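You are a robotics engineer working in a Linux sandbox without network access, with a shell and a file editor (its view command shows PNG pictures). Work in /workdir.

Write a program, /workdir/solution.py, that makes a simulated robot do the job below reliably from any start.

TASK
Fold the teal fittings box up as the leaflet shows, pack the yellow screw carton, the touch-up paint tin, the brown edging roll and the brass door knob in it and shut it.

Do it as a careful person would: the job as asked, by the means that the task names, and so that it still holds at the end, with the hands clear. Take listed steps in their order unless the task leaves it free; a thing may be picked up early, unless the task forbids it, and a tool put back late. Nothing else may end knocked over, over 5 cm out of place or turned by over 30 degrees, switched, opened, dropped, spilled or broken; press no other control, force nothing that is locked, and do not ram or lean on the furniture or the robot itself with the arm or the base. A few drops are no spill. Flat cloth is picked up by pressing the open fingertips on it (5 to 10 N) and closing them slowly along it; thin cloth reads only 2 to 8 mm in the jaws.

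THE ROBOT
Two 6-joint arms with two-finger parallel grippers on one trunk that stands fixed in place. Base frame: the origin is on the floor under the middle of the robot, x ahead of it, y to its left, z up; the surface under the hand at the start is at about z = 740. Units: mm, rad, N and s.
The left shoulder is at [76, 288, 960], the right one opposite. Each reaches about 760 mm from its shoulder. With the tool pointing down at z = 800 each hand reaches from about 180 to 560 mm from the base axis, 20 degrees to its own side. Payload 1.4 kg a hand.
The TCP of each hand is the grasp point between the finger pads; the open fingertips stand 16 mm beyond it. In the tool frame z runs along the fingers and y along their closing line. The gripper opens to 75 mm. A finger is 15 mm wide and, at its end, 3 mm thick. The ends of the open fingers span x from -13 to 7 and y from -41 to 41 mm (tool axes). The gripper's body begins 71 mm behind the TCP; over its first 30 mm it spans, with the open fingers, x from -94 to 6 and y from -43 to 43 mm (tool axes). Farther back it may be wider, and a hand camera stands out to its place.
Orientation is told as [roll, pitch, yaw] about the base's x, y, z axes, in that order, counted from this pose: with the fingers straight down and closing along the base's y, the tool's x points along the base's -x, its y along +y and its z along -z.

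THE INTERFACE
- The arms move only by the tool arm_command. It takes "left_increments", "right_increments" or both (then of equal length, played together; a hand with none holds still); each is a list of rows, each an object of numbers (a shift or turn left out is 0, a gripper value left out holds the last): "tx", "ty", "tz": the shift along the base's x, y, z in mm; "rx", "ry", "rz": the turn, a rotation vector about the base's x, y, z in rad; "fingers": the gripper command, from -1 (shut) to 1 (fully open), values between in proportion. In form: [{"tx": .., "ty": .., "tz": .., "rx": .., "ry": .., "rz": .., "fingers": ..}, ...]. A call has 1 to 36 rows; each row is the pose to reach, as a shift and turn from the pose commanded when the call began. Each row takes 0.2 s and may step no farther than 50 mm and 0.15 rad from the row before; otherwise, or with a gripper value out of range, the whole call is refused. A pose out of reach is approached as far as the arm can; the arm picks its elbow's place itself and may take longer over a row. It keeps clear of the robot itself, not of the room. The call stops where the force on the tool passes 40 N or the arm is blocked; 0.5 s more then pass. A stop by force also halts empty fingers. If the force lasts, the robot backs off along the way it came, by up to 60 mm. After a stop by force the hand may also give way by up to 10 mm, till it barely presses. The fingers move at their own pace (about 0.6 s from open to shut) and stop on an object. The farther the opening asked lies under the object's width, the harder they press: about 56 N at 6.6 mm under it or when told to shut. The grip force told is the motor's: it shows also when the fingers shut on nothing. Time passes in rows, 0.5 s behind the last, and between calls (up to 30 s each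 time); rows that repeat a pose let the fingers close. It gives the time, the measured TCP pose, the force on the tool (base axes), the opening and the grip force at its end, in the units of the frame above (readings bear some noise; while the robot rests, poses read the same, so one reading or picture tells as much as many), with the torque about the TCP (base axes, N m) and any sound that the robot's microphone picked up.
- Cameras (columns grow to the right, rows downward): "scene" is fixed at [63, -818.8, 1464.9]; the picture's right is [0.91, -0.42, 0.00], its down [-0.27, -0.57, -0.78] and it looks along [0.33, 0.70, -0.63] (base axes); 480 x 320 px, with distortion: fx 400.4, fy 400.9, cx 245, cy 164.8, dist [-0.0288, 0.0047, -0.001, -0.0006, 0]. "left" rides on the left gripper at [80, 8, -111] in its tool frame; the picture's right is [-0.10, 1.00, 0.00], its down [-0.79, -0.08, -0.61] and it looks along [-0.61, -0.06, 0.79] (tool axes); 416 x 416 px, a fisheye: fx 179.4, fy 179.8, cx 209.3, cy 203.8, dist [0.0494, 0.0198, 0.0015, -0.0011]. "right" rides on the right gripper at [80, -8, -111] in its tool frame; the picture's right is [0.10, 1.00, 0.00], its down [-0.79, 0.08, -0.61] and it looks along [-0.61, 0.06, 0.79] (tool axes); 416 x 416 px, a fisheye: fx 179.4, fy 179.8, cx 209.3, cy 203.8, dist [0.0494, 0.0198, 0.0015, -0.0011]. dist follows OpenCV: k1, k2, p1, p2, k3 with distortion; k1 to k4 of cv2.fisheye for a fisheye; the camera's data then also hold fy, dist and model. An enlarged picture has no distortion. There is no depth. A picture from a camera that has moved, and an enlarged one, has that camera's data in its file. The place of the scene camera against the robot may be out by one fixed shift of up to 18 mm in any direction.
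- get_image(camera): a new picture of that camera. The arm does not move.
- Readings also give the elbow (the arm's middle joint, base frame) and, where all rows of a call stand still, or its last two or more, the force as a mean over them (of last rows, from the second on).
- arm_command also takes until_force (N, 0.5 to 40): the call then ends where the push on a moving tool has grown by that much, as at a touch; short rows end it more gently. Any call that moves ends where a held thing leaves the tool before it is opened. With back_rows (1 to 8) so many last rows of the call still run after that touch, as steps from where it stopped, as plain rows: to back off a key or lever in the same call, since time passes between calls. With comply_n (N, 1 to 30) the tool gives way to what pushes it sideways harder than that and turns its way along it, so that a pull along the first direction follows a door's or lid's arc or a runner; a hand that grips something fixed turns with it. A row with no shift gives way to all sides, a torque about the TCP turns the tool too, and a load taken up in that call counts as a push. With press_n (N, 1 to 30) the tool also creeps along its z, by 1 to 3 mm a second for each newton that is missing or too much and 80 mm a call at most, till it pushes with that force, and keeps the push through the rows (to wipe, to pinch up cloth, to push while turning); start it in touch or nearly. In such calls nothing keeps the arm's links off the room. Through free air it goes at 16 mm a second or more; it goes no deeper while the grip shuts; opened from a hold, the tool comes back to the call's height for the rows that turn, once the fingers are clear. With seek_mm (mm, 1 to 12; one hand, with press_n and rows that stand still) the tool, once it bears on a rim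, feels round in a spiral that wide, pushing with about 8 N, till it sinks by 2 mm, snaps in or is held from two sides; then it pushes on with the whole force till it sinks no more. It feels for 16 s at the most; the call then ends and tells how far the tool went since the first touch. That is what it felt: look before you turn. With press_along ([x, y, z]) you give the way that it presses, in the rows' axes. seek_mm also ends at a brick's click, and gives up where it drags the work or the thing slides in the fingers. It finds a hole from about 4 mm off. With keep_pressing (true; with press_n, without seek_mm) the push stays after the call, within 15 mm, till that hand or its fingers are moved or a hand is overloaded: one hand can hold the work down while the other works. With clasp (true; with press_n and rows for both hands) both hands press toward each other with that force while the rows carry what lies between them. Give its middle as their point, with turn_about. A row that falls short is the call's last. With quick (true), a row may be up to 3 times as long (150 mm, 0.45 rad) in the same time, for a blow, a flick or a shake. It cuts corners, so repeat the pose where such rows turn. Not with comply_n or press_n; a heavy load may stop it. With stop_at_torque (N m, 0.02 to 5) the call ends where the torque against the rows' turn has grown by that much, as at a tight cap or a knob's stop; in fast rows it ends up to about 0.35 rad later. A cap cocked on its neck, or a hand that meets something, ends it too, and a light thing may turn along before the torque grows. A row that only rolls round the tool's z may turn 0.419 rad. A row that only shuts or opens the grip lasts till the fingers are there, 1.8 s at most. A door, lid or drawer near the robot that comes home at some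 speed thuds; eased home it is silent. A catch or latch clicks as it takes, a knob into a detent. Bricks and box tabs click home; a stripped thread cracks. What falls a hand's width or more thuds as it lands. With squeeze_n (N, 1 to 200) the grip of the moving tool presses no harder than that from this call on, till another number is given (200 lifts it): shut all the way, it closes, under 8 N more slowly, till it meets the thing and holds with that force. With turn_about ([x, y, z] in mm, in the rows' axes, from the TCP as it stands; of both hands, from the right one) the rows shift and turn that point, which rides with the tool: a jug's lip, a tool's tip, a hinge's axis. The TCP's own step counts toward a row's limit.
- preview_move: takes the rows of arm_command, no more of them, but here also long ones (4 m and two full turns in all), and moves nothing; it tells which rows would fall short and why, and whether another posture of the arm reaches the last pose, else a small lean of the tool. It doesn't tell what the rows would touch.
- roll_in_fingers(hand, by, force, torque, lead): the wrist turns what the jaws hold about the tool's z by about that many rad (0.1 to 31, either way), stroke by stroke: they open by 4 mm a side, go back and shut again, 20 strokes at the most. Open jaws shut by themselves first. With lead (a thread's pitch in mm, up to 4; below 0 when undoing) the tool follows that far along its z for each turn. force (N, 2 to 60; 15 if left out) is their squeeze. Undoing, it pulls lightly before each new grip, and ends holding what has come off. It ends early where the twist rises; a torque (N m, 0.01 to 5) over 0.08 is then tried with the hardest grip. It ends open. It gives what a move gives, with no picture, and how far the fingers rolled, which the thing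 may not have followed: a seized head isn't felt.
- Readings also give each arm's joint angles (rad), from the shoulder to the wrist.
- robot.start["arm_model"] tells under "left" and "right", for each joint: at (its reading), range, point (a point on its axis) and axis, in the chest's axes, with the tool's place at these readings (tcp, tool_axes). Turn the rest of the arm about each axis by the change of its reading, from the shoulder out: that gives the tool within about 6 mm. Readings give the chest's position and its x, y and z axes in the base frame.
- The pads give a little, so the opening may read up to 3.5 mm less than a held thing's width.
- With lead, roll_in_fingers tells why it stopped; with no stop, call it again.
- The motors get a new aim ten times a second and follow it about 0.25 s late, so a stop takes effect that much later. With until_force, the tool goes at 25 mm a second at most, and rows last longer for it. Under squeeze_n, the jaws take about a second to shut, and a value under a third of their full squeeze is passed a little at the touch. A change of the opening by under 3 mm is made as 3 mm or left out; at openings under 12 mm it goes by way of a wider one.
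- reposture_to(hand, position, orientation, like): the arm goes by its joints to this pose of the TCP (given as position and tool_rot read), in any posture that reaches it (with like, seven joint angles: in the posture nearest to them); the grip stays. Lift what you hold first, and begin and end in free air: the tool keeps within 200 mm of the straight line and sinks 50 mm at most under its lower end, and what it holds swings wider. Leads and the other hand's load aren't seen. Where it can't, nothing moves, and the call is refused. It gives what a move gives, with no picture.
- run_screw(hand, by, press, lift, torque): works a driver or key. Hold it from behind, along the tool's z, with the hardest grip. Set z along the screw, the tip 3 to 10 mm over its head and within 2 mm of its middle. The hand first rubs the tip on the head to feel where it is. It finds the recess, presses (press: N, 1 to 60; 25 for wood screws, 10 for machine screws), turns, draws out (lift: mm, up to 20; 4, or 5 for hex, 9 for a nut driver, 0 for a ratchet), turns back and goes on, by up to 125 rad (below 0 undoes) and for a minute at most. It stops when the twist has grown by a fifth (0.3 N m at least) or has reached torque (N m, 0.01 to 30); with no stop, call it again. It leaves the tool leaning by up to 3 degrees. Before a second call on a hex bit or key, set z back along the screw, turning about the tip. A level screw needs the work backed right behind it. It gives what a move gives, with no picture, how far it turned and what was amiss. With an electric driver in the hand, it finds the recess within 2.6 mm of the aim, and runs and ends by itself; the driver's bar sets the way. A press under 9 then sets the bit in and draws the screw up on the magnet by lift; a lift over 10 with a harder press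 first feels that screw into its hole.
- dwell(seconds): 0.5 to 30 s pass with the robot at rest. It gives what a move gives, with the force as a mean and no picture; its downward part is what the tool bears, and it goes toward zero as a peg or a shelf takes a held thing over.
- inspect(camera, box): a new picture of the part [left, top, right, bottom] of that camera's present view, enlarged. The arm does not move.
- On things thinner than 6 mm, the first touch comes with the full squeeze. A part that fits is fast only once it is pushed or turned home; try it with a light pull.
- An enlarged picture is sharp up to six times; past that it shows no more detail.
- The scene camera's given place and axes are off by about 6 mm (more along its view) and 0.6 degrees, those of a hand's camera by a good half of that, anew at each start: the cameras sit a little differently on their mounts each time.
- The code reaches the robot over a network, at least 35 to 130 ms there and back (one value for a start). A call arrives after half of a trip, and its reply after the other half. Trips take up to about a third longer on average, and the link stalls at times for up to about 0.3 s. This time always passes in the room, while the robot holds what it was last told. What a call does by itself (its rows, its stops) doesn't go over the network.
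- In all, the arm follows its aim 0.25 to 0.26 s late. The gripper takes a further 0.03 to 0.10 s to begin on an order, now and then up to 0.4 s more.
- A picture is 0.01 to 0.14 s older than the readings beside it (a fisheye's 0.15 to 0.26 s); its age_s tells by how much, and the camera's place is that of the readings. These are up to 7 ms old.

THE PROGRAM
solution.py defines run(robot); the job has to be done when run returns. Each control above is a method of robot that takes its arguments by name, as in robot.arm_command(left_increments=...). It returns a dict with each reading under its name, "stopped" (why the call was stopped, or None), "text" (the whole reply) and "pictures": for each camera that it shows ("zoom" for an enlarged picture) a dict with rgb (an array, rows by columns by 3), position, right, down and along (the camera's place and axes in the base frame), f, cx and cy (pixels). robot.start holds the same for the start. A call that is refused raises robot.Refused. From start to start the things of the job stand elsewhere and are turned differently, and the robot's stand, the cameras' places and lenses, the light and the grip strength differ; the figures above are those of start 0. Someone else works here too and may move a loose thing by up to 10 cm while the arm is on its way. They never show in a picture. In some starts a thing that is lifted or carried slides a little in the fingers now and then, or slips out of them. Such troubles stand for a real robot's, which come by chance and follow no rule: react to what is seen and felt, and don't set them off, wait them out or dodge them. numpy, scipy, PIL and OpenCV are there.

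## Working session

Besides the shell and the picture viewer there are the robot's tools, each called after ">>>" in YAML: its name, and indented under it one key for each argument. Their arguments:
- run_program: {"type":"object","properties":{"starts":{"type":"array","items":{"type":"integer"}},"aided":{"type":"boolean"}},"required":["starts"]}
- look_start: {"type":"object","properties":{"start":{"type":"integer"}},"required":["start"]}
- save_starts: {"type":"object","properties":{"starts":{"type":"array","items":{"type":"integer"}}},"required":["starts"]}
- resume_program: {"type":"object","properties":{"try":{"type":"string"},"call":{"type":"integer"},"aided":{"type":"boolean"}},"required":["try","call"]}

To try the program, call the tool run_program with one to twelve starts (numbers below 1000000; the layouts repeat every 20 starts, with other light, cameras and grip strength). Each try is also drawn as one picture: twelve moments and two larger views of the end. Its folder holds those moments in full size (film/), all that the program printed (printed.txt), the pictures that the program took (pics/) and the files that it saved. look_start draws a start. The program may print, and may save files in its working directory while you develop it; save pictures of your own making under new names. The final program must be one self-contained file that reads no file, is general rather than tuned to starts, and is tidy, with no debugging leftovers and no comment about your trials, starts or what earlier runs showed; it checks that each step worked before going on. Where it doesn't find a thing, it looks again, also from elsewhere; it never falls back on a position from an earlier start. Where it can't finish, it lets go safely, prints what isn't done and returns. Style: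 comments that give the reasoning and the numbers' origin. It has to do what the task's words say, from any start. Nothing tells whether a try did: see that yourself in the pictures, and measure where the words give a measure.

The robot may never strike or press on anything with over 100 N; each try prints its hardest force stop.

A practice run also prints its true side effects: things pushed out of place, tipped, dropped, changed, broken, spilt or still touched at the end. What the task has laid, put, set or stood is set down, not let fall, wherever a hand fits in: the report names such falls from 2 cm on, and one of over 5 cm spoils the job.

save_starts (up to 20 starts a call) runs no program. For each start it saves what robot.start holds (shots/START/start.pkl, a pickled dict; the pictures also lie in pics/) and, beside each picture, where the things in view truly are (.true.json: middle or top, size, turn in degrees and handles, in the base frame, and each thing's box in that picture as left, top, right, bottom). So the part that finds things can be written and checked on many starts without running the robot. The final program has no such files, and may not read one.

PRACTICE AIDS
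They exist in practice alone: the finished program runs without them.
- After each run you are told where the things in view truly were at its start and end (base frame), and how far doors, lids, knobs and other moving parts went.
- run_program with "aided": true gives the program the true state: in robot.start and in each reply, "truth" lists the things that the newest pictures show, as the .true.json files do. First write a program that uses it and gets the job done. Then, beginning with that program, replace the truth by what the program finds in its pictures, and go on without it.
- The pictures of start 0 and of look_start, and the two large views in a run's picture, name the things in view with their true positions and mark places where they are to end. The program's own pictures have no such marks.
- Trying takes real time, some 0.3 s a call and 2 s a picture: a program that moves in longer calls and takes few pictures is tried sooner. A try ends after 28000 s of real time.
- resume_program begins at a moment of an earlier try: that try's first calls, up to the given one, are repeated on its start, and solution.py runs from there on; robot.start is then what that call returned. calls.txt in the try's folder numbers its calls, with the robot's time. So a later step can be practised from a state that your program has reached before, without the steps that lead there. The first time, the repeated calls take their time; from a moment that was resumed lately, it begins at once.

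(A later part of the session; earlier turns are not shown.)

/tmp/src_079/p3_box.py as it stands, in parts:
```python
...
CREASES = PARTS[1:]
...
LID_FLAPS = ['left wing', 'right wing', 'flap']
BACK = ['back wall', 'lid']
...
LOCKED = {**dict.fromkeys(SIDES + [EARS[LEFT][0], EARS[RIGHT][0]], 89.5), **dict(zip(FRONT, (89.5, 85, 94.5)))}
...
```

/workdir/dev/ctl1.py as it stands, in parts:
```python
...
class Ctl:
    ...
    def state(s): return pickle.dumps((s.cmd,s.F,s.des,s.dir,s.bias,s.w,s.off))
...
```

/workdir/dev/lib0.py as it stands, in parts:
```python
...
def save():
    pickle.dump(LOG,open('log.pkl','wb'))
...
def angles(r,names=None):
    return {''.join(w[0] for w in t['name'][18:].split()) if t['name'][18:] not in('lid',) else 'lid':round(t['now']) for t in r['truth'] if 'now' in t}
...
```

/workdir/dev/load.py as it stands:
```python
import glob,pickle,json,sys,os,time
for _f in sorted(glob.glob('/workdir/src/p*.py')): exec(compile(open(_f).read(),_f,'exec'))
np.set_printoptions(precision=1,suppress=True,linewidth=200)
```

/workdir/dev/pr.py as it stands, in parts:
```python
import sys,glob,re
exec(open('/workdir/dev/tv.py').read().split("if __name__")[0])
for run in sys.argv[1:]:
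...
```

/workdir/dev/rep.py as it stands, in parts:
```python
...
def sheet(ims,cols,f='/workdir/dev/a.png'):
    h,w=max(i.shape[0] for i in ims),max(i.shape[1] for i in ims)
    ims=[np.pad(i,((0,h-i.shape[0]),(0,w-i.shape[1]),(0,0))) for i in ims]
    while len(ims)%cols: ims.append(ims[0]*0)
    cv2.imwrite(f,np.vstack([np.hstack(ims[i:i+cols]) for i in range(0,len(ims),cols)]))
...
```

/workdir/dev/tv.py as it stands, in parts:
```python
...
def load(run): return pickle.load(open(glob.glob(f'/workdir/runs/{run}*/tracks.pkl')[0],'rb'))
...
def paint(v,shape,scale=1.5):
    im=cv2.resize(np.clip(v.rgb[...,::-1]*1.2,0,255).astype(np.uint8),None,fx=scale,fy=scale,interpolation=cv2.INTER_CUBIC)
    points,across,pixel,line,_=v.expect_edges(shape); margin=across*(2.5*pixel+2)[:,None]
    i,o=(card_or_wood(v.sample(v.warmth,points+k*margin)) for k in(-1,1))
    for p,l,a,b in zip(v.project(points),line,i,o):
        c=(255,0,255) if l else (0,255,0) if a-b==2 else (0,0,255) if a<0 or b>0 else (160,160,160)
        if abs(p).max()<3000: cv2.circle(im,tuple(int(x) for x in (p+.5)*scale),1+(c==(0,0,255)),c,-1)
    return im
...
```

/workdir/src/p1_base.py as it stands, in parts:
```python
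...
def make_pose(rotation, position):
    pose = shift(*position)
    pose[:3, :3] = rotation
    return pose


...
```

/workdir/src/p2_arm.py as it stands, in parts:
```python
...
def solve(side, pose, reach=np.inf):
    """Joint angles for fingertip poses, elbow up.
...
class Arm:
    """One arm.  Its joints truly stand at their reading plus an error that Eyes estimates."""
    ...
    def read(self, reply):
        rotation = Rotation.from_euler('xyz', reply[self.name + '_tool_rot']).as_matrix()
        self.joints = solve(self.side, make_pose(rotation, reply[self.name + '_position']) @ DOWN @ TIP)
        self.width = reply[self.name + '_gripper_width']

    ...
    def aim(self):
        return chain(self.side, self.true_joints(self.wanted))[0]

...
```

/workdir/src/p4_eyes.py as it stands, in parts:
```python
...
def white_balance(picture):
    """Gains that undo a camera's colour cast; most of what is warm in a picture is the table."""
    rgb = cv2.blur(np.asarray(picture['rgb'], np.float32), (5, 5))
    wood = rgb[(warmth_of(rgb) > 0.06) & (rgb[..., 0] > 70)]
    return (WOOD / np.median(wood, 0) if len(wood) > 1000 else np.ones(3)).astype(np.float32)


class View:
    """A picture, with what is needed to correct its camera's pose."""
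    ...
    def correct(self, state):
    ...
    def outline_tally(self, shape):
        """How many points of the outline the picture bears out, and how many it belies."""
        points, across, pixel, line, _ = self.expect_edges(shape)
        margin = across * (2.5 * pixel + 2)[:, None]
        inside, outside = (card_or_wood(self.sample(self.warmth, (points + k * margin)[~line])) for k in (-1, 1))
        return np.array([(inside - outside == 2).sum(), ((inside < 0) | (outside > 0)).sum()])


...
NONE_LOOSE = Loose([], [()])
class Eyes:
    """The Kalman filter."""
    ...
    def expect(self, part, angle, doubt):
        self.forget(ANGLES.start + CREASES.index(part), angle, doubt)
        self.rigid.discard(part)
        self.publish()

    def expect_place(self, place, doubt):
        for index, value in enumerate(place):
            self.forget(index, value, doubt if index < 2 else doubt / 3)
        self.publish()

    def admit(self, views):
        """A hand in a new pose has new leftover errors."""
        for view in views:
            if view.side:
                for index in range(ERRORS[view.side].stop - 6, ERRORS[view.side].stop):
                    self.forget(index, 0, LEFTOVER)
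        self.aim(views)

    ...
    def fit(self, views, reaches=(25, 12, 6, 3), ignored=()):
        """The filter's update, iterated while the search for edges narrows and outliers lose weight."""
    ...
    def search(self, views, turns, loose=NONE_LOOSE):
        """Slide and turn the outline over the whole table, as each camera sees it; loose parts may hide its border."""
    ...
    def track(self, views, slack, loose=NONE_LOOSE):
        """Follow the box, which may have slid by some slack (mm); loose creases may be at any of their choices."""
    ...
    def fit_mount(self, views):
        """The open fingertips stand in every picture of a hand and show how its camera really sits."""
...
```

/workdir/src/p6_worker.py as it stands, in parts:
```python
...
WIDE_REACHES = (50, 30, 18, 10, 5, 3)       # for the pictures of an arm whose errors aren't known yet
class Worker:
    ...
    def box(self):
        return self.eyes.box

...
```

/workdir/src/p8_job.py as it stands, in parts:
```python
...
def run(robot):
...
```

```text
truly, parts that move: teal fittings box right side turns from 90 (shut) to 0 (open) degrees: 0 at the start, 0 to 142.7 on the way, 89.5 at the end; teal fittings box left side turns from 90 (shut) to 0 (open) degrees: 0 at the start, 0 to 143.6 on the way, 90 at the end; teal fittings box right front ear turns from 90 (shut) to 0 (open) degrees: -0 at the start, -13.8 to 144.5 on the way, 89.6 at the end; teal fittings box left front ear turns from 90 (shut) to 0 (open) degrees: -0 at the start, -16.5 to 143.9 on the way, 89.6 at the end; teal fittings box right back ear turns from 90 (shut) to 0 (open) degrees: 0 at the start, -14.1 to 145.2 on the way, 86.4 at the end; teal fittings box left back ear turns from 90 (shut) to 0 (open)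 degrees: 0 at the start, -16.8 to 145.8 on the way, 89.5 at the end; teal fittings box front wall turns from 90 (shut) to 0 (open) degrees: -0 at the start, -1.8 to 91 on the way, 89.4 at the end; teal fittings box wall top turns from 90 (shut) to 0 (open) degrees: -0 at the start, -0.1 to 97.3 on the way, 89.2 at the end
The box is folded, packed and shut.

start 206: the program ran to its end; ended at 1244 s after 665 calls; force stops 0; side effects: none; picture: runs/080_start206/film.png
truly, at the start (base frame, mm): teal fittings box middle [393.0, -29.0, 741.0], turned -88.0 degrees; yellow screw carton middle [205.0, 227.0, 752.0], turned 84.0 degrees; teal fittings box inside top [394.0, -29.0, 743.0], turned -88.0 degrees; touch-up paint tin middle [502.0, 207.0, 755.0], turned 122.0 degrees; brown edging roll middle [331.0, -241.0, 751.0], turned 62.0 degrees; brass door knob middle [564.0, -254.0, 753.0], turned -107.0 degrees; teal fittings box left front ear middle [286.0, 88.0, 741.0], turned to -0.0 degrees (shut 90.0, open 0.0); teal fittings box left side middle [389.0, 92.0, 741.0], turned to 0.0 degrees (shut 90.0, open 0.0); teal fittings box front wall middle [292.0, -32.0, 741.0], turned to -0.0 degrees (shut 90.0, open 0.0); teal fittings box wall top middle [264.0, -33.0, 741.0], turned to -0.0 degrees (shut 90.0, open 0.0); teal fittings box inner wall middle [238.0, -34.0, 741.0], turned to 0.0 degrees (shut 90.0, open 0.0); teal fittings box left back ear middle [489.0, 95.0, 741.0], turned to 0.0 degrees (shut 90.0, open 0.0); teal fittings box back wall middle [493.0, -26.0, 741.0], turned to -0.0 degrees (shut 90.0, open 0.0); teal fittings box right front ear middle [294.0, -153.0, 741.0], turned to -0.0 degrees (shut 90.0,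 open 0.0); pin-on hinge middle [378.0, -855.0, 759.0], turned -90.0 degrees; teal fittings box left lid wing middle [588.0, 88.0, 741.0], turned to 0.0 degrees (shut 90.0, open 0.0)
truly, at the end (base frame, mm): teal fittings box middle [384.0, 0.0, 741.0], turned -44.0 degrees; teal fittings box left lid wing middle [320.0, 67.0, 771.0], turned to 87.9 degrees (shut 90.0, open 0.0); teal fittings box left side middle [314.0, 66.0, 766.0], turned to 90.1 degrees (shut 90.0, open 0.0); teal fittings box wall top middle [333.0, -53.0, 790.0], turned to 89.2 degrees (shut 90.0, open 0.0); fittings box leaflet middle [704.0, -368.0, 873.0], turned -90.0 degrees; teal fittings box front wall middle [331.0, -56.0, 766.0], turned to 89.4 degrees (shut 90.0, open 0.0); teal fittings box lid flap middle [339.0, -47.0, 770.0], turned to 87.1 degrees (shut 90.0, open 0.0); teal fittings box back wall middle [438.0, 56.0, 766.0], turned to 87.3 degrees (shut 90.0, open 0.0); teal fittings box right side middle [454.0, -67.0, 766.0], turned to 89.6 degrees (shut 90.0, open 0.0); teal fittings box right lid wing middle [454.0, -61.0, 771.0], turned to 87.8 degrees (shut 90.0, open 0.0); pin-on hinge middle [378.0, -855.0, 759.0], turned -90.0 degrees; teal fittings box lid middle [389.0, 5.0, 790.0], turned to 92.4 degrees (shut 90.0, open 0.0)
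truly, parts that move: teal fittings box left front ear turns from 90 (shut) to 0 (open) degrees: -0 at the start, -12.5 to 143.6 on the way, 89.6 at the end; teal fittings box left side turns from 90 (shut) to 0 (open) degrees: 0 at the start, 0 to 142.1 on the way, 90.1 at the end; teal fittings box front wall turns from 90 (shut) to 0 (open) degrees: -0 at the start, -0 to 91.4 on the way, 89.4 at the end; teal fittings box wall top turns from 90 (shut) to 0 (open) degrees: -0 at the start, -0 to 96.8 on the way, 89.2 at the end; teal fittings box inner wall turns from 90 (shut) to 0 (open) degrees: 0 at the start, 0 to 109.1 on the way, 89.9 at the end; teal fittings box left back ear turns from 90 (shut) to 0 (open) degrees: 0 at the start, -12.8 to 145.9 on the way, 89.4 at the end; teal fittings box back wall turns from 90 (shut) to 0 (open) degrees: -0 at the start, -0.7 to 90.5 on the way, 87.3 at the end; teal fittings box right front ear turns from 90 (shut) to 0 (open) degrees: -0 at the start, -15 to 144.1 on the way, 89.6 at the end
moving the screw carton aside: it is not where it should be
locking the front wall: the box does not look as expected
The box is folded, packed and shut.

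start 207: the program ran to its end; ended at 1213 s after 658 calls; force stops 0; side effects: none; picture: runs/080_start207/film.png
truly, at the start (base frame, mm): teal fittings box middle [341.0, 18.0, 741.0], turned -88.0 degrees; yellow screw carton middle [373.0, 303.0, 752.0], turned 123.0 degrees; teal fittings box inside top [343.0, 18.0, 743.0], turned -88.0 degrees; touch-up paint tin middle [558.0, 207.0, 755.0], turned 92.0 degrees; brown edging roll middle [442.0, -299.0, 751.0], turned -145.0 degrees; brass door knob middle [273.0, -196.0, 753.0], turned 48.0 degrees; teal fittings box right side middle [346.0, -103.0, 741.0], turned to 0.0 degrees (shut 90.0, open 0.0); teal fittings box right back ear middle [447.0, -99.0, 741.0], turned to 0.0 degrees (shut 90.0, open 0.0); teal fittings box right front ear middle [244.0, -107.0, 741.0], turned to -0.0 degrees (shut 90.0, open 0.0); teal fittings box left front ear middle [234.0, 134.0, 741.0], turned to -0.0 degrees (shut 90.0, open 0.0); teal fittings box front wall middle [241.0, 13.0, 741.0], turned to -0.0 degrees (shut 90.0, open 0.0); teal fittings box right lid wing middle [545.0, -84.0, 741.0], turned to 0.0 degrees (shut 90.0, open 0.0); teal fittings box back wall middle [442.0, 22.0, 741.0], turned to -0.0 degrees (shut 90.0, open 0.0); teal fittings box left side middle [336.0, 138.0, 741.0], turned to 0.0 degrees (shut 90.0, open 0.0); teal fittings box wall top middle [213.0, 12.0, 741.0], turned to -0.0 degrees (shut 90.0, open 0.0); teal fittings box inner wall middle [186.0, 11.0, 741.0], turned to 0.0 degrees (shut 90.0, open 0.0)
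truly, at the end (base frame, mm): teal fittings box middle [375.0, -3.0, 741.0], turned -42.0 degrees; fittings box leaflet middle [659.0, -335.0, 873.0], turned -85.0 degrees; pin-on hinge middle [378.0, -805.0, 759.0], turned -90.0 degrees; teal fittings box wall top middle [326.0, -57.0, 790.0], turned to 88.6 degrees (shut 90.0, open 0.0); teal fittings box left side middle [303.0, 62.0, 766.0], turned to 89.7 degrees (shut 90.0, open 0.0); teal fittings box front wall middle [324.0, -60.0, 766.0], turned to 89.4 degrees (shut 90.0, open 0.0); teal fittings box inner wall middle [328.0, -55.0, 766.0], turned to 90.6 degrees (shut 90.0, open 0.0); teal fittings box lid flap middle [331.0, -52.0, 767.0], turned to 88.3 degrees (shut 90.0, open 0.0); teal fittings box right side middle [447.0, -68.0, 766.0], turned to 89.5 degrees (shut 90.0, open 0.0); teal fittings box right lid wing middle [446.0, -63.0, 770.0], turned to 87.8 degrees (shut 90.0, open 0.0); teal fittings box back wall middle [426.0, 54.0, 766.0], turned to 89.2 degrees (shut 90.0, open 0.0)
truly, parts that move: teal fittings box right side turns from 90 (shut) to 0 (open) degrees: 0 at the start, 0 to 142 on the way, 89.5 at the end; teal fittings box right back ear turns from 90 (shut) to 0 (open) degrees: 0 at the start, -12.5 to 145.6 on the way, 86.5 at the end; teal fittings box right front ear turns from 90 (shut) to 0 (open) degrees: -0 at the start, -12.2 to 145.2 on the way, 89.6 at the end; teal fittings box left front ear turns from 90 (shut) to 0 (open) degrees: -0 at the start, -14.8 to 143.8 on the way, 89.6 at the end; teal fittings box front wall turns from 90 (shut) to 0 (open) degrees: -0 at the start, -0.5 to 91.3 on the way, 89.4 at the end; teal fittings box right lid wing turns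 from 90 (shut) to 0 (open) degrees: 0 at the start, 0 to 146 on the way, 87.8 at the end; teal fittings box back wall turns from 90 (shut) to 0 (open) degrees: -0 at the start, -0.8 to 90.5 on the way, 89.2 at the end; teal fittings box left side turns from 90 (shut) to 0 (open) degrees: 0 at the start, 0 to 143.2 on the way, 89.7 at the end
locking the front wall: the box does not look as expected
The box is folded, packed and shut.

start 208: the program ran to its end; ended at 1212 s after 619 calls; force stops 0; side effects: none; picture: runs/080_start208/film.png
truly, at the start (base frame, mm): teal fittings box middle [430.0, 68.0, 741.0], turned -100.0 degrees; yellow screw carton middle [602.0, 316.0, 752.0], turned -62.0 degrees; teal fittings box inside top [432.0, 67.0, 743.0], turned -100.0 degrees; touch-up paint tin middle [488.0, 359.0, 755.0], turned -23.0 degrees; brown edging roll middle [382.0, -269.0, 751.0], turned -27.0 degrees; brass door knob middle [345.0, -99.0, 753.0], turned -63.0 degrees; teal fittings box left front ear middle [351.0, 205.0, 741.0], turned to -0.0 degrees (shut 90.0, open 0.0); teal fittings box left side middle [452.0, 186.0, 741.0], turned to 0.0 degrees (shut 90.0, open 0.0); teal fittings box wall top middle [304.0, 91.0, 741.0], turned to -0.0 degrees (shut 90.0, open 0.0); teal fittings box inner wall middle [278.0, 95.0, 741.0], turned to 0.0 degrees (shut 90.0, open 0.0); teal fittings box front wall middle [331.0, 86.0, 741.0], turned to -0.0 degrees (shut 90.0, open 0.0); teal fittings box right front ear middle [308.0, -33.0, 741.0], turned to -0.0 degrees (shut 90.0, open 0.0); teal fittings box right side middle [408.0, -51.0, 741.0], turned to 0.0 degrees (shut 90.0, open 0.0); teal fittings box left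 back ear middle [550.0, 168.0, 741.0], turned to 0.0 degrees (shut 90.0, open 0.0); teal fittings box back wall middle [529.0, 50.0, 741.0], turned to -0.0 degrees (shut 90.0, open 0.0); teal fittings box right back ear middle [507.0, -69.0, 741.0], turned to 0.0 degrees (shut 90.0, open 0.0)
truly, at the end (base frame, mm): teal fittings box middle [376.0, -9.0, 741.0], turned -43.0 degrees; pin-on hinge middle [478.0, -755.0, 759.0], turned -90.0 degrees; teal fittings box left lid wing middle [310.0, 56.0, 769.0], turned to 87.8 degrees (shut 90.0, open 0.0); teal fittings box wall top middle [326.0, -63.0, 790.0], turned to 89.0 degrees (shut 90.0, open 0.0); teal fittings box left side middle [305.0, 57.0, 766.0], turned to 89.5 degrees (shut 90.0, open 0.0); teal fittings box front wall middle [324.0, -65.0, 766.0], turned to 89.4 degrees (shut 90.0, open 0.0); teal fittings box inner wall middle [329.0, -60.0, 766.0], turned to 90.2 degrees (shut 90.0, open 0.0); teal fittings box right side middle [447.0, -75.0, 766.0], turned to 89.5 degrees (shut 90.0, open 0.0); teal fittings box right lid wing middle [446.0, -70.0, 769.0], turned to 87.8 degrees (shut 90.0, open 0.0); teal fittings box back wall middle [428.0, 47.0, 766.0], turned to 89.7 degrees (shut 90.0, open 0.0); teal fittings box lid middle [380.0, -5.0, 787.0], turned to 91.9 degrees (shut 90.0, open 0.0)
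truly, parts that move: teal fittings box left front ear turns from 90 (shut) to 0 (open) degrees: -0 at the start, -14.2 to 145.8 on the way, 89.6 at the end; teal fittings box left side turns from 90 (shut) to 0 (open) degrees: 0 at the start, 0 to 142.9 on the way, 89.5 at the end; teal fittings box wall top turns from 90 (shut) to 0 (open) degrees: -0 at the start, -0.1 to 96.5 on the way, 89 at the end; teal fittings box inner wall turns from 90 (shut) to 0 (open) degrees: 0 at the start, 0 to 111 on the way, 90.2 at the end; teal fittings box front wall turns from 90 (shut) to 0 (open) degrees: -0 at the start, -1.3 to 91.3 on the way, 89.4 at the end; teal fittings box right front ear turns from 90 (shut) to 0 (open) degrees: -0 at the start, -14.9 to 143.9 on the way, 89.6 at the end; teal fittings box right side turns from 90 (shut) to 0 (open) degrees: 0 at the start, 0 to 143.2 on the way, 89.5 at the end; teal fittings box left back ear turns from 90 (shut) to 0 (open) degrees: 0 at the start, -14.5 to 145.2 on the way, 89.6 at the end
locking the front wall: the finger has stuck near the crease
The box is folded, packed and shut.

start 209: the program ran to its end; ended at 1176 s after 625 calls; force stops 1, the hardest at 40 N; side effects: none; picture: runs/080_start209/film.png
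truly, at the start (base frame, mm): teal fittings box middle [360.0, -39.0, 741.0], turned -99.0 degrees; yellow screw carton middle [320.0, 199.0, 752.0], turned -34.0 degrees; teal fittings box inside top [362.0, -39.0, 743.0], turned -99.0 degrees; touch-up paint tin middle [563.0, 147.0, 755.0], turned 109.0 degrees; brown edging roll middle [394.0, -245.0, 751.0], turned -68.0 degrees; brass door knob middle [381.0, -336.0, 753.0], turned -65.0 degrees; teal fittings box left front ear middle [277.0, 95.0, 741.0], turned to -0.0 degrees (shut 90.0, open 0.0); teal fittings box front wall middle [260.0, -24.0, 741.0], turned to -0.0 degrees (shut 90.0, open 0.0); teal fittings box wall top middle [233.0, -20.0, 741.0], turned to -0.0 degrees (shut 90.0, open 0.0); teal fittings box inner wall middle [207.0, -16.0, 741.0], turned to -0.0 degrees (shut 90.0, open 0.0); teal fittings box left side middle [378.0, 80.0, 741.0], turned to 0.0 degrees (shut 90.0, open 0.0); teal fittings box right side middle [342.0, -159.0, 741.0], turned to 0.0 degrees (shut 90.0, open 0.0); teal fittings box right back ear middle [441.0, -173.0, 741.0], turned to 0.0 degrees (shut 90.0, open 0.0); teal fittings box right front ear middle [241.0, -143.0, 741.0], turned to -0.0 degrees (shut 90.0, open 0.0); teal fittings box left back ear middle [477.0, 65.0, 741.0], turned to 0.0 degrees (shut 90.0, open 0.0); teal fittings box back wall middle [460.0, -54.0, 741.0], turned to -0.0 degrees (shut 90.0, open 0.0)
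truly, at the end (base frame, mm): teal fittings box wall top middle [331.0, -62.0, 790.0], turned to 89.6 degrees (shut 90.0, open 0.0); teal fittings box front wall middle [329.0, -64.0, 766.0], turned to 89.4 degrees (shut 90.0, open 0.0); fittings box leaflet middle [698.0, -442.0, 873.0], turned -90.0 degrees; teal fittings box inner wall middle [334.0, -59.0, 766.0], turned to 89.6 degrees (shut 90.0, open 0.0); teal fittings box left side middle [312.0, 58.0, 766.0], turned to 89.5 degrees (shut 90.0, open 0.0); teal fittings box right side middle [452.0, -76.0, 766.0], turned to 89.5 degrees (shut 90.0, open 0.0); teal fittings box back wall middle [435.0, 46.0, 766.0], turned to 90.1 degrees (shut 90.0, open 0.0); teal fittings box lid middle [385.0, -5.0, 787.0], turned to 92.1 degrees (shut 90.0, open 0.0)
truly, parts that move: teal fittings box left front ear turns from 90 (shut) to 0 (open) degrees: -0 at the start, -14.1 to 144.2 on the way, 89.6 at the end; teal fittings box front wall turns from 90 (shut) to 0 (open) degrees: -0 at the start, -0.6 to 91.3 on the way, 89.4 at the end; teal fittings box wall top turns from 90 (shut) to 0 (open) degrees: -0 at the start, -0 to 97 on the way, 89.6 at the end; teal fittings box inner wall turns from 90 (shut) to 0 (open) degrees: -0 at the start, -0 to 109.2 on the way, 89.6 at the end; teal fittings box left side turns from 90 (shut) to 0 (open) degrees: 0 at the start, 0 to 142.8 on the way, 89.5 at the end; teal fittings box right side turns from 90 (shut) to 0 (open) degrees: 0 at the start, 0 to 143 on the way, 89.5 at the end; teal fittings box right back ear turns from 90 (shut) to 0 (open) degrees: 0 at the start, -14.7 to 145.9 on the way, 86.8 at the end; teal fittings box right front ear turns from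 90 (shut) to 0 (open) degrees: -0 at the start, -14.4 to 143.9 on the way, 89.6 at the end
folding the left side up: stopped in row 5 (left hand): the force on the tool passed its limit at 40 N (the readings are from after the stop); the commanded pose is now the measured one
The box is folded, packed and shut.

start 210: the program ran to its end; ended at 1184 s after 623 calls; force stops 0; side effects: none; picture: runs/080_start210/film.png
truly, at the start (base frame, mm): teal fittings box middle [431.0, -42.0, 741.0], turned -97.0 degrees; yellow screw carton middle [265.0, 130.0, 752.0], turned -71.0 degrees; teal fittings box inside top [432.0, -42.0, 743.0], turned -97.0 degrees; touch-up paint tin middle [520.0, 223.0, 755.0], turned 151.0 degrees; brown edging roll middle [305.0, -261.0, 751.0], turned -140.0 degrees; brass door knob middle [456.0, -322.0, 753.0], turned -138.0 degrees; teal fittings box right front ear middle [314.0, -149.0, 741.0], turned to -0.0 degrees (shut 90.0, open 0.0); teal fittings box right side middle [415.0, -162.0, 741.0], turned to 0.0 degrees (shut 90.0, open 0.0); teal fittings box left front ear middle [345.0, 91.0, 742.0], turned to 0.0 degrees (shut 90.0, open 0.0); teal fittings box inner wall middle [277.0, -22.0, 741.0], turned to -0.0 degrees (shut 90.0, open 0.0); teal fittings box wall top middle [304.0, -26.0, 741.0], turned to -0.0 degrees (shut 90.0, open 0.0); teal fittings box front wall middle [331.0, -29.0, 741.0], turned to -0.0 degrees (shut 90.0, open 0.0); teal fittings box right back ear middle [515.0, -174.0, 742.0], turned to 0.0 degrees (shut 90.0, open 0.0); teal fittings box left side middle [446.0, 78.0, 741.0], turned to 0.0 degrees (shut 90.0, open 0.0); teal fittings box back wall middle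 [531.0, -55.0, 741.0], turned to -0.0 degrees (shut 90.0, open 0.0); teal fittings box right lid wing middle [614.0, -177.0, 742.0], turned to 0.0 degrees (shut 90.0, open 0.0)
truly, at the end (base frame, mm): teal fittings box middle [372.0, -6.0, 741.0], turned -44.0 degrees; teal fittings box left side middle [302.0, 61.0, 766.0], turned to 89.8 degrees (shut 90.0, open 0.0); teal fittings box wall top middle [321.0, -59.0, 790.0], turned to 88.2 degrees (shut 90.0, open 0.0); teal fittings box front wall middle [319.0, -61.0, 766.0], turned to 89.4 degrees (shut 90.0, open 0.0); fittings box leaflet middle [713.0, -415.0, 873.0], turned -90.0 degrees; teal fittings box inner wall middle [324.0, -56.0, 766.0], turned to 91.0 degrees (shut 90.0, open 0.0); teal fittings box right side middle [442.0, -73.0, 766.0], turned to 89.5 degrees (shut 90.0, open 0.0); teal fittings box right lid wing middle [441.0, -68.0, 768.0], turned to 87.8 degrees (shut 90.0, open 0.0); teal fittings box back wall middle [425.0, 50.0, 766.0], turned to 90.0 degrees (shut 90.0, open 0.0)
truly, parts that move: teal fittings box right front ear turns from 90 (shut) to 0 (open) degrees: -0 at the start, -12.7 to 144.8 on the way, 89.6 at the end; teal fittings box right side turns from 90 (shut) to 0 (open) degrees: 0 at the start, 0 to 142.2 on the way, 89.5 at the end; teal fittings box left front ear turns from 90 (shut) to 0 (open) degrees: 0 at the start, -12.4 to 144.4 on the way, 89.6 at the end; teal fittings box inner wall turns from 90 (shut) to 0 (open) degrees: -0 at the start, -0 to 110.7 on the way, 91 at the end; teal fittings box wall top turns from 90 (shut) to 0 (open) degrees: -0 at the start, -0 to 89.2 on the way, 88.2 at the end; teal fittings box front wall turns from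 90 (shut) to 0 (open) degrees: -0 at the start, -0 to 91.3 on the way, 89.4 at the end; teal fittings box right back ear turns from 90 (shut) to 0 (open) degrees: 0 at the start, -13 to 146.8 on the way, 87.3 at the end; teal fittings box left side turns from 90 (shut) to 0 (open) degrees: 0 at the start, 0 to 142 on the way, 89.8 at the end
The box is folded, packed and shut.

start 211: the program ran to its end; ended at 1288 s after 683 calls; force stops 0; side effects: none; picture: runs/080_start211/film.png
truly, at the start (base frame, mm): teal fittings box middle [450.0, 72.0, 741.0], turned -102.0 degrees; yellow screw carton middle [283.0, 237.0, 752.0], turned -150.0 degrees; teal fittings box inside top [452.0, 72.0, 743.0], turned -102.0 degrees; touch-up paint tin middle [363.0, 290.0, 755.0], turned 109.0 degrees; brown edging roll middle [418.0, -197.0, 751.0], turned 24.0 degrees; brass door knob middle [286.0, -207.0, 753.0], turned -4.0 degrees; teal fittings box inner wall middle [298.0, 104.0, 741.0], turned to 0.0 degrees (shut 90.0, open 0.0); teal fittings box left front ear middle [375.0, 211.0, 741.0], turned to -0.0 degrees (shut 90.0, open 0.0); teal fittings box wall top middle [325.0, 98.0, 741.0], turned to -0.0 degrees (shut 90.0, open 0.0); teal fittings box front wall middle [352.0, 92.0, 741.0], turned to -0.0 degrees (shut 90.0, open 0.0); teal fittings box left side middle [475.0, 190.0, 741.0], turned to 0.0 degrees (shut 90.0, open 0.0); teal fittings box right front ear middle [325.0, -25.0, 741.0], turned to -0.0 degrees (shut 90.0, open 0.0); teal fittings box right side middle [426.0, -46.0, 741.0], turned to 0.0 degrees (shut 90.0, open 0.0); teal fittings box left back ear middle [573.0, 169.0, 741.0], turned to 0.0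 degrees (shut 90.0, open 0.0); teal fittings box back wall middle [549.0, 51.0, 741.0], turned to -0.0 degrees (shut 90.0, open 0.0); fittings box leaflet middle [671.0, -331.0, 873.0], turned -80.0 degrees
truly, at the end (base frame, mm): fittings box leaflet middle [671.0, -331.0, 873.0], turned -80.0 degrees; teal fittings box wall top middle [340.0, -71.0, 790.0], turned to 87.7 degrees (shut 90.0, open 0.0); teal fittings box front wall middle [338.0, -73.0, 766.0], turned to 89.4 degrees (shut 90.0, open 0.0); teal fittings box inner wall middle [343.0, -68.0, 766.0], turned to 91.4 degrees (shut 90.0, open 0.0); teal fittings box left side middle [319.0, 49.0, 766.0], turned to 89.5 degrees (shut 90.0, open 0.0); teal fittings box left lid wing middle [323.0, 48.0, 768.0], turned to 87.8 degrees (shut 90.0, open 0.0); teal fittings box right side middle [461.0, -82.0, 766.0], turned to 89.5 degrees (shut 90.0, open 0.0); teal fittings box right lid wing middle [460.0, -78.0, 768.0], turned to 87.8 degrees (shut 90.0, open 0.0); teal fittings box back wall middle [442.0, 40.0, 766.0], turned to 90.5 degrees (shut 90.0, open 0.0); pin-on hinge middle [428.0, -855.0, 759.0], turned -90.0 degrees; teal fittings box lid middle [393.0, -13.0, 786.0], turned to 92.2 degrees (shut 90.0, open 0.0)
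truly, parts that move: teal fittings box inner wall turns from 90 (shut) to 0 (open) degrees: 0 at the start, 0 to 110.1 on the way, 91.4 at the end; teal fittings box left front ear turns from 90 (shut) to 0 (open) degrees: -0 at the start, -13 to 144.7 on the way, 89.6 at the end; teal fittings box wall top turns from 90 (shut) to 0 (open) degrees: -0 at the start, -0 to 90.7 on the way, 87.7 at the end; teal fittings box front wall turns from 90 (shut) to 0 (open) degrees: -0 at the start, -0.5 to 91 on the way, 89.4 at the end; teal fittings box left side turns from 90 (shut) to 0 (open) degrees: 0 at the start, 0 to 142.3 on the way, 89.5 at the end; teal fittings box right front ear turns from 90 (shut) to 0 (open) degrees: -0 at the start, -13.9 to 144.5 on the way, 89.6 at the end; teal fittings box right side turns from 90 (shut) to 0 (open) degrees: 0 at the start, 0 to 142.8 on the way, 89.5 at the end; teal fittings box left back ear turns from 90 (shut) to 0 (open) degrees: 0 at the start, -13.2 to 145.6 on the way, 90 at the end
raising the back wall: the left fingers read 0.0 mm, not a card
The box is folded, packed and shut.
```

```bash
cd /workdir; cp -r src /tmp/src_080; ls runs/080_start204 runs/080_start204/film; ls runs/080_start204/pics | tail -24; tail -42 runs/080_start204/calls.txt | cut -c1-110; python3 -c "
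from PIL import Image
print(Image.open('runs/080_start204/film.png').size)"
```

```text
runs/080_start204:
calls.txt
film
film.png
pics
printed.txt
solution.py

runs/080_start204/film:
00_0s.png
01_41s.png
02_94s.png
03_135s.png
04_193s.png
05_272s.png
06_439s.png
07_619s.png
08_785s.png
09_919s.png
10_1135s.png
11_1312s.png
722_left.json
722_left.png
723_right.json
723_right.png
724_zoom.json
724_zoom.png
730_zoom.json
730_zoom.png
731_left.json
731_left.png
733_left.json
733_left.png
735_right.json
735_right.png
737_right.json
737_right.png
740_right.json
740_right.png
743_left.json
743_left.png
744_right.json
744_right.png
745_zoom.json
745_zoom.png
649 1222.2 s arm_command
650 1228.1 s arm_command
651 1228.2 s inspect
652 1228.3 s get_image
653 1232.0 s arm_command
654 1232.0 s get_image
655 1235.9 s arm_command
656 1236.0 s get_image
657 1240.3 s arm_command
658 1240.4 s get_image
659 1244.7 s arm_command
660 1250.8 s arm_command
661 1250.9 s get_image
662 1252.5 s arm_command
663 1256.3 s arm_command
664 1256.4 s get_image
665 1256.5 s get_image
666 1256.6 s inspect
667 1258.7 s arm_command
668 1260.5 s arm_command
669 1264.1 s arm_command
670 1270.0 s arm_command
671 1270.1 s inspect
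672 1270.2 s get_image
673 1273.9 s arm_command
674 1274.0 s get_image
675 1277.9 s arm_command
676 1277.9 s get_image
677 1282.5 s arm_command
678 1282.5 s get_image
679 1287.0 s arm_command
680 1293.1 s arm_command
681 1293.2 s get_image
682 1294.8 s arm_command
683 1298.6 s arm_command
684 1298.6 s get_image
685 1298.8 s get_image
686 1298.9 s inspect
687 1300.7 s arm_command
688 1302.5 s arm_command
689 1306.2 s arm_command
690 1312.1 s arm_command
(1280, 1000)
```

View /workdir/runs/080_start204/film.png

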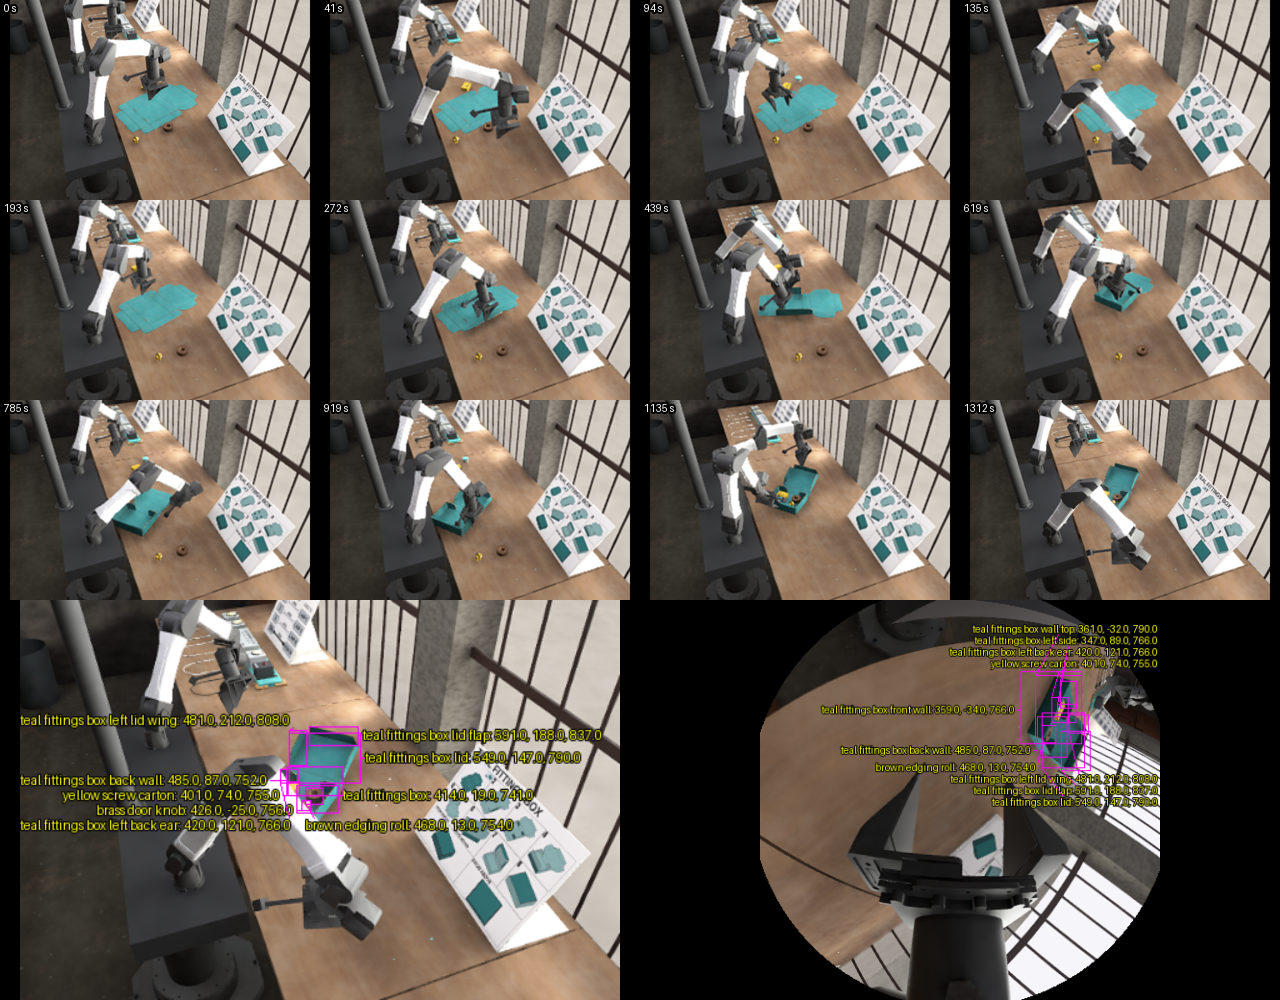

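```bash
cd /workdir && python3 - <<'EOF'
from PIL import Image
ims=[Image.open(f'runs/080_start204/pics/{n}.png').convert('RGB') for n in ('743_left','744_right','745_zoom')]
print([i.size for i in ims])
W=Image.new('RGB',(1700,640))
x=0
for i in ims:
    s=560/max(i.size); i=i.resize((int(i.width*s),int(i.height*s))); W.paste(i,(x,0)); x+=i.width+5
W.save('pics/s204.png')
EOF
cat dev/tv.py | cut -c1-240; cat dev/rep.py | head -30 | cut -c1-200
```

```text
[(416, 416), (416, 416), (480, 320)]
"""replay logged tracks: python3 dev/tv.py RUN n n ... -> pics/sheet.png (red belied, green borne out, grey neither)"""
import sys,glob
exec(open('/workdir/dev/rep.py').read())
def load(run): return pickle.load(open(glob.glob(f'/workdir/runs/{run}*/tracks.pkl')[0],'rb'))
def replay(rec,P,slack=None):
    arms={s:Arm(s) for s in(1,-1)}; E=Eyes(arms); E.state=rec['state'].copy(); E.covariance=rec['cov'].copy(); E.publish()
    if abs(rec['truth']['inner wall']-90)<12 and rec['truth']['wall top']>80: E.rigid.update(LOCKED)
    E.rigid-={p for p in LID_FLAPS if abs(E.box.angles[p])>2}
    V=[]
    for n in rec['views']:
        p,g,a,_=P[n]; arm=None
        if a: arm=Arm(a[0]); arm.joints,arm.sense=a[1],a[2]
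        V.append(View(p,g,arm))
    got={}
    ag=E.agrees
    def spy(views):
        got['box']=E.box; got['tally']=sum(v.outline_tally(E.box) for v in views); got['state']=E.state.copy(); return ag(views)
    E.agrees=spy
    got['ok']=E.track(V,rec['slack'] if slack is None else slack,Loose(*rec['loose']) if rec['loose'] else NONE_LOOSE)
    for v in V: v.correct(got['state'])
    return E,V,got
def paint(v,shape,scale=1.5):
    im=cv2.resize(np.clip(v.rgb[...,::-1]*1.2,0,255).astype(np.uint8),None,fx=scale,fy=scale,interpolation=cv2.INTER_CUBIC)
    points,across,pixel,line,_=v.expect_edges(shape); margin=across*(2.5*pixel+2)[:,None]
    i,o=(card_or_wood(v.sample(v.warmth,points+k*margin)) for k in(-1,1))
    for p,l,a,b in zip(v.project(points),line,i,o):
        c=(255,0,255) if l else (0,255,0) if a-b==2 else (0,0,255) if a<0 or b>0 else (160,160,160)
        if abs(p).max()<3000: cv2.circle(im,tuple(int(x) for x in (p+.5)*scale),1+(c==(0,0,255)),c,-1)
    return im
if __name__=='__main__' and len(sys.argv)>2 and 'tv.py' in sys.argv[0]:
    T,P=load(sys.argv[1]); ims=[]
    for n in map(int,sys.argv[2:]):
        rec=[t for t in T if t['n']==n][-1]; E,V,g=replay(rec,P)
        print(n,g['ok'],g['tally'],(g['box'].place-rec['tplace']).round(),{p[:14]:(round(g['box'].angles[p]),rec['truth'][p]) for p in CREASES if abs(g['box'].angles[p]-rec['truth'][p])>3})
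        ims+=[paint(v,g['box'],620/max(v.rgb.shape)) for v in V]
    sheet(ims,min(3,len(ims)),'/workdir/pics/sheet.png')
exec(open('/workdir/dev/load.py').read())
def views_of(run):
    st,LOG=pickle.load(open(f'/workdir/runs/{run}/log.pkl','rb')); out=[]; T={}; last=st
    for t in st.get('truth',[]): T[t['name']]=t
    for e in LOG:
        r=e['r']
        if 'left_position' in r: last=r
        for t in r.get('truth',[]): T[t['name']]=t
        for cam,p in r.get('pictures',{}).items():
            a=None
            if cam in('left','right'):
                a=Arm(1 if cam=='left' else -1); a.read(last); a.sense=e['sense'][a.side]
            v=View(p,white_balance(st['pictures'][cam.replace('zoom','scene')]),a); v.truth=dict(T); v.n=e['n']; out.append(v)
    return st,out
def trueplace(T):
    b=T['teal fittings box']; return np.array([*b['centre'][:2],(b['yaw']+270)%360-180])
def draw(v,shape,scale=2):
    im=cv2.resize(np.clip(v.rgb[...,::-1]*1.2,0,255).astype(np.uint8),None,fx=scale,fy=scale,interpolation=cv2.INTER_CUBIC)
    P,ac,px,line,ow=v.expect_edges(shape)
    for p,l in zip(v.project(P),line):
        if abs(p).max()<3000: cv2.circle(im,tuple(int(x) for x in (p+.5)*scale),1,(255,0,255) if l else (0,0,255),-1)
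    return im
def sheet(ims,cols,f='/workdir/dev/a.png'):
    h,w=max(i.shape[0] for i in ims),max(i.shape[1] for i in ims)
    ims=[np.pad(i,((0,h-i.shape[0]),(0,w-i.shape[1]),(0,0))) for i in ims]
    while len(ims)%cols: ims.append(ims[0]*0)
    cv2.imwrite(f,np.vstack([np.hstack(ims[i:i+cols]) for i in range(0,len(ims),cols)]))
def calibrate(V,verbose=False):
    arms={s:Arm(s) for s in(1,-1)}; E=Eyes(arms)
    first=V[:2]; E.aim(first); E.expect_place(E.search(first,np.arange(-180,180,6)),35)
```

View /workdir/pics/s204.png

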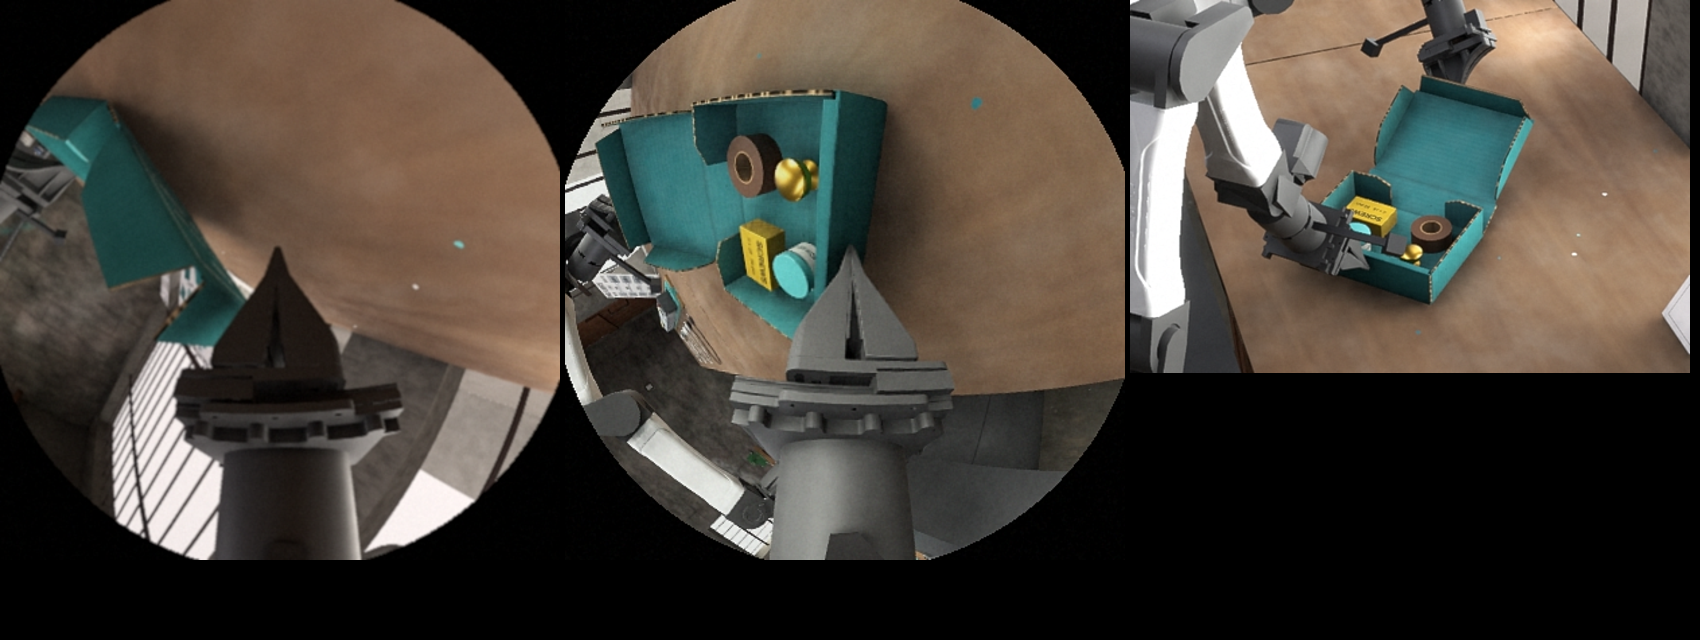

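```bash
cd /workdir && ls runs/080_start204/pics | head -8; cat runs/080_start204/pics/743_left.json; echo; cat runs/080_start204/pics/745_zoom.json; echo; cat dev/load.py; ls runs/080_start204/pics/*.png | xargs -n1 basename | tr '\n' ' ' | tail -c 900
```

```text
000_left.json
000_left.png
000_right.json
000_right.png
000_scene.json
000_scene.png
006_left.json
006_left.png
{"position": [508.5, 350.3, 843.9], "right": [0.6823, 0.5774, -0.4485], "down": [0.4915, 0.0919, 0.866], "along": [0.5412, -0.8113, -0.221], "f": 179.4, "cx": 209.3, "cy": 203.8, "fy": 179.8, "dist": [0.0494, 0.0198, 0.0015, -0.0011], "model": "fisheye", "age_s": 0.188}
{"position": [62.3, -1147.1, 1739.0], "right": [0.9353, -0.354, 0.0], "down": [-0.2219, -0.5864, -0.7791], "along": [0.2758, 0.7286, -0.627], "f": 1026.9, "cx": 282.7, "cy": 219.3, "age_s": 0.043}
import glob,pickle,json,sys,os,time
for _f in sorted(glob.glob('/workdir/src/p*.py')): exec(compile(open(_f).read(),_f,'exec'))
np.set_printoptions(precision=1,suppress=True,linewidth=200)
77_left.png 578_right.png 579_zoom.png 583_left.png 588_left.png 592_left.png 594_left.png 599_left.png 603_left.png 607_right.png 612_right.png 616_right.png 618_right.png 624_right.png 629_right.png 631_right.png 635_left.png 636_right.png 637_zoom.png 640_right.png 641_left.png 642_zoom.png 647_zoom.png 648_left.png 650_left.png 652_right.png 654_right.png 657_right.png 660_left.png 661_right.png 662_zoom.png 668_zoom.png 669_left.png 671_left.png 673_right.png 675_right.png 678_right.png 681_left.png 682_right.png 683_zoom.png 688_zoom.png 689_left.png 691_left.png 693_right.png 696_right.png 699_right.png 702_left.png 703_right.png 704_zoom.png 709_zoom.png 710_left.png 712_left.png 714_right.png 716_right.png 719_right.png 722_left.png 723_right.png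 724_zoom.png 730_zoom.png 731_left.png 733_left.png 735_right.png 737_right.png 740_right.png 743_left.png 744_right.png 745_zoom.png 
```

>>> save_starts:
  starts: [201,204,206,207]

```text
shots/201: start.pkl, pics/000_scene.true.json, pics/000_right.true.json, pics/000_left.true.json
shots/204: start.pkl, pics/000_scene.true.json, pics/000_right.true.json, pics/000_left.true.json
shots/206: start.pkl, pics/000_scene.true.json, pics/000_right.true.json, pics/000_left.true.json
shots/207: start.pkl, pics/000_scene.true.json, pics/000_right.true.json, pics/000_left.true.json
```

```bash
cd /workdir && cat > dev/off.py <<'EOF'
"""views of an unaided run, rebuilt from its saved pictures"""
sys_argv=__import__('sys').argv; __import__('sys').argv=['x']
exec(open('/workdir/dev/tv.py').read())
from PIL import Image
class Off:
    def __init__(s,run):
        s.dir=f'/workdir/runs/{run}/pics'; st=pickle.load(open(f'/workdir/shots/{run.split("start")[1]}/start.pkl','rb'))
        s.gains={c:white_balance(p) for c,p in st['pictures'].items()}; s.on={}
        for side in (1,-1):
            a=Arm(side); a.read(st); s.on[side]=View(st['pictures'][a.name],s.gains[a.name],a).on_tip
        s.names=sorted(os.path.basename(f)[:-4] for f in glob.glob(s.dir+'/*.png'))
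    def view(s,n):
        name=[x for x in s.names if int(x[:3])==n][0]; cam=name[4:]
        p=json.load(open(f'{s.dir}/{name}.json')); p['rgb']=np.array(Image.open(f'{s.dir}/{name}.png').convert('RGB')); a=None
        if cam in('left','right'):
            a=Arm(1 if cam=='left' else -1)
            R=Rotation.from_matrix(np.c_[p['right'],p['down'],p['along']]).as_matrix()
            a.joints=solve(a.side,make_pose(R,p['position'])@np.linalg.inv(s.on[a.side]))
        v=View(p,s.gains[cam.replace('zoom','scene')],a); v.n=n; return v
    def numbers(s): return [int(x[:3]) for x in s.names]
    def calibrate(s):
        V=[s.view(n) for n in s.numbers()[3:30]]; E=Eyes({k:Arm(k) for k in(1,-1)})
        z=[i for i,v in enumerate(V) if v.side is None][0]; V,scene=V[:z],V[z]
        k=[i for i in range(1,len(V)) if V[i].side==1 and V[i-1].side==-1][0]; high=V[:k]
        E.aim(high); E.expect_place(E.search(high,np.arange(-180,180,6)),35)
        for v in high: E.admit([v]); E.fit([v],WIDE_REACHES)
        for side in(1,-1):
            for v in V[k:]:
                if v.side==side: E.admit([v]); E.fit([v])
            E.fit_mount([v for v in V if v.side==side])
        E.admit([scene]+high); E.fit([scene],WIDE_REACHES); return E
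def spy(E,V,slack,loose=NONE_LOOSE):
    got={}; ag=Eyes.agrees
    def f(views):
        got['box']=E.box; got['tally']=[v.outline_tally(E.box).tolist() for v in views]; got['state']=E.state.copy(); return ag(E,views)
    E.agrees=f; got['ok']=E.track(V,slack,loose)
    for v in V: v.correct(got['state'])
    return got
EOF
cat > /tmp/o1.py <<'EOF'
exec(open('dev/off.py').read())
O=Off('080_start204'); E=O.calibrate(); print(E.box.place)
for p in CREASES: E.expect(p,86,1)
for p,a in LOCKED.items(): E.expect(p,a,.3)
E.rigid.update(LOCKED); E.expect('back wall',24,3); E.expect('lid',0,3); E.expect_place(np.array([414,19,44.]),10)
ims=[]
for ns,slack in (([647,648,650,652,654],10),([657],3),([660],3),([660,661,662],3),([668,669,671,673,675],10),([678],3),([681],3),([681,682,683],3)):
    V=[O.view(n) for n in ns]; g=spy(E,V,slack); b=g['box']; print(ns,g['ok'],g['tally'],b.place,[round(b.angles[p]) for p in BACK+LID_FLAPS])
    if ns[0]==660 and len(ns)>1: ims+=[paint(v,b,620/max(v.rgb.shape)) for v in V]
sheet(ims,3,'/workdir/pics/sheet.png')
EOF
python3 /tmp/o1.py
```

```text
[400.4 -51.3  19.6]
[647, 648, 650, 652, 654] True [[57, 0], [182, 0], [113, 2], [144, 0], [103, 0]] [398.4  15.7  44.7] [22, 2, 88, 87, 85]
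[657] True [[174, 0]] [397.9  15.9  44.8] [22, 2, 88, 88, 85]
[660] False [[75, 57]] [403.9   6.   42.8] [22, 2, 88, 88, 86]
[660, 661, 662] True [[70, 39], [131, 0], [151, 0]] [400.4  14.8  44.2] [21, 3, 87, 89, 86]
[668, 669, 671, 673, 675] True [[88, 0], [181, 0], [143, 1], [144, 1], [103, 0]] [402.6  17.3  44.7] [21, 3, 87, 88, 84]
[678] True [[190, 0]] [402.2  17.8  44.7] [21, 3, 87, 89, 84]
[681] False [[94, 44]] [404.3  16.7  41.8] [22, 3, 87, 89, 84]
[681, 682, 683] True [[104, 45], [124, 0], [150, 0]] [403.   17.8  44.4] [22, 1, 86, 89, 86]
```

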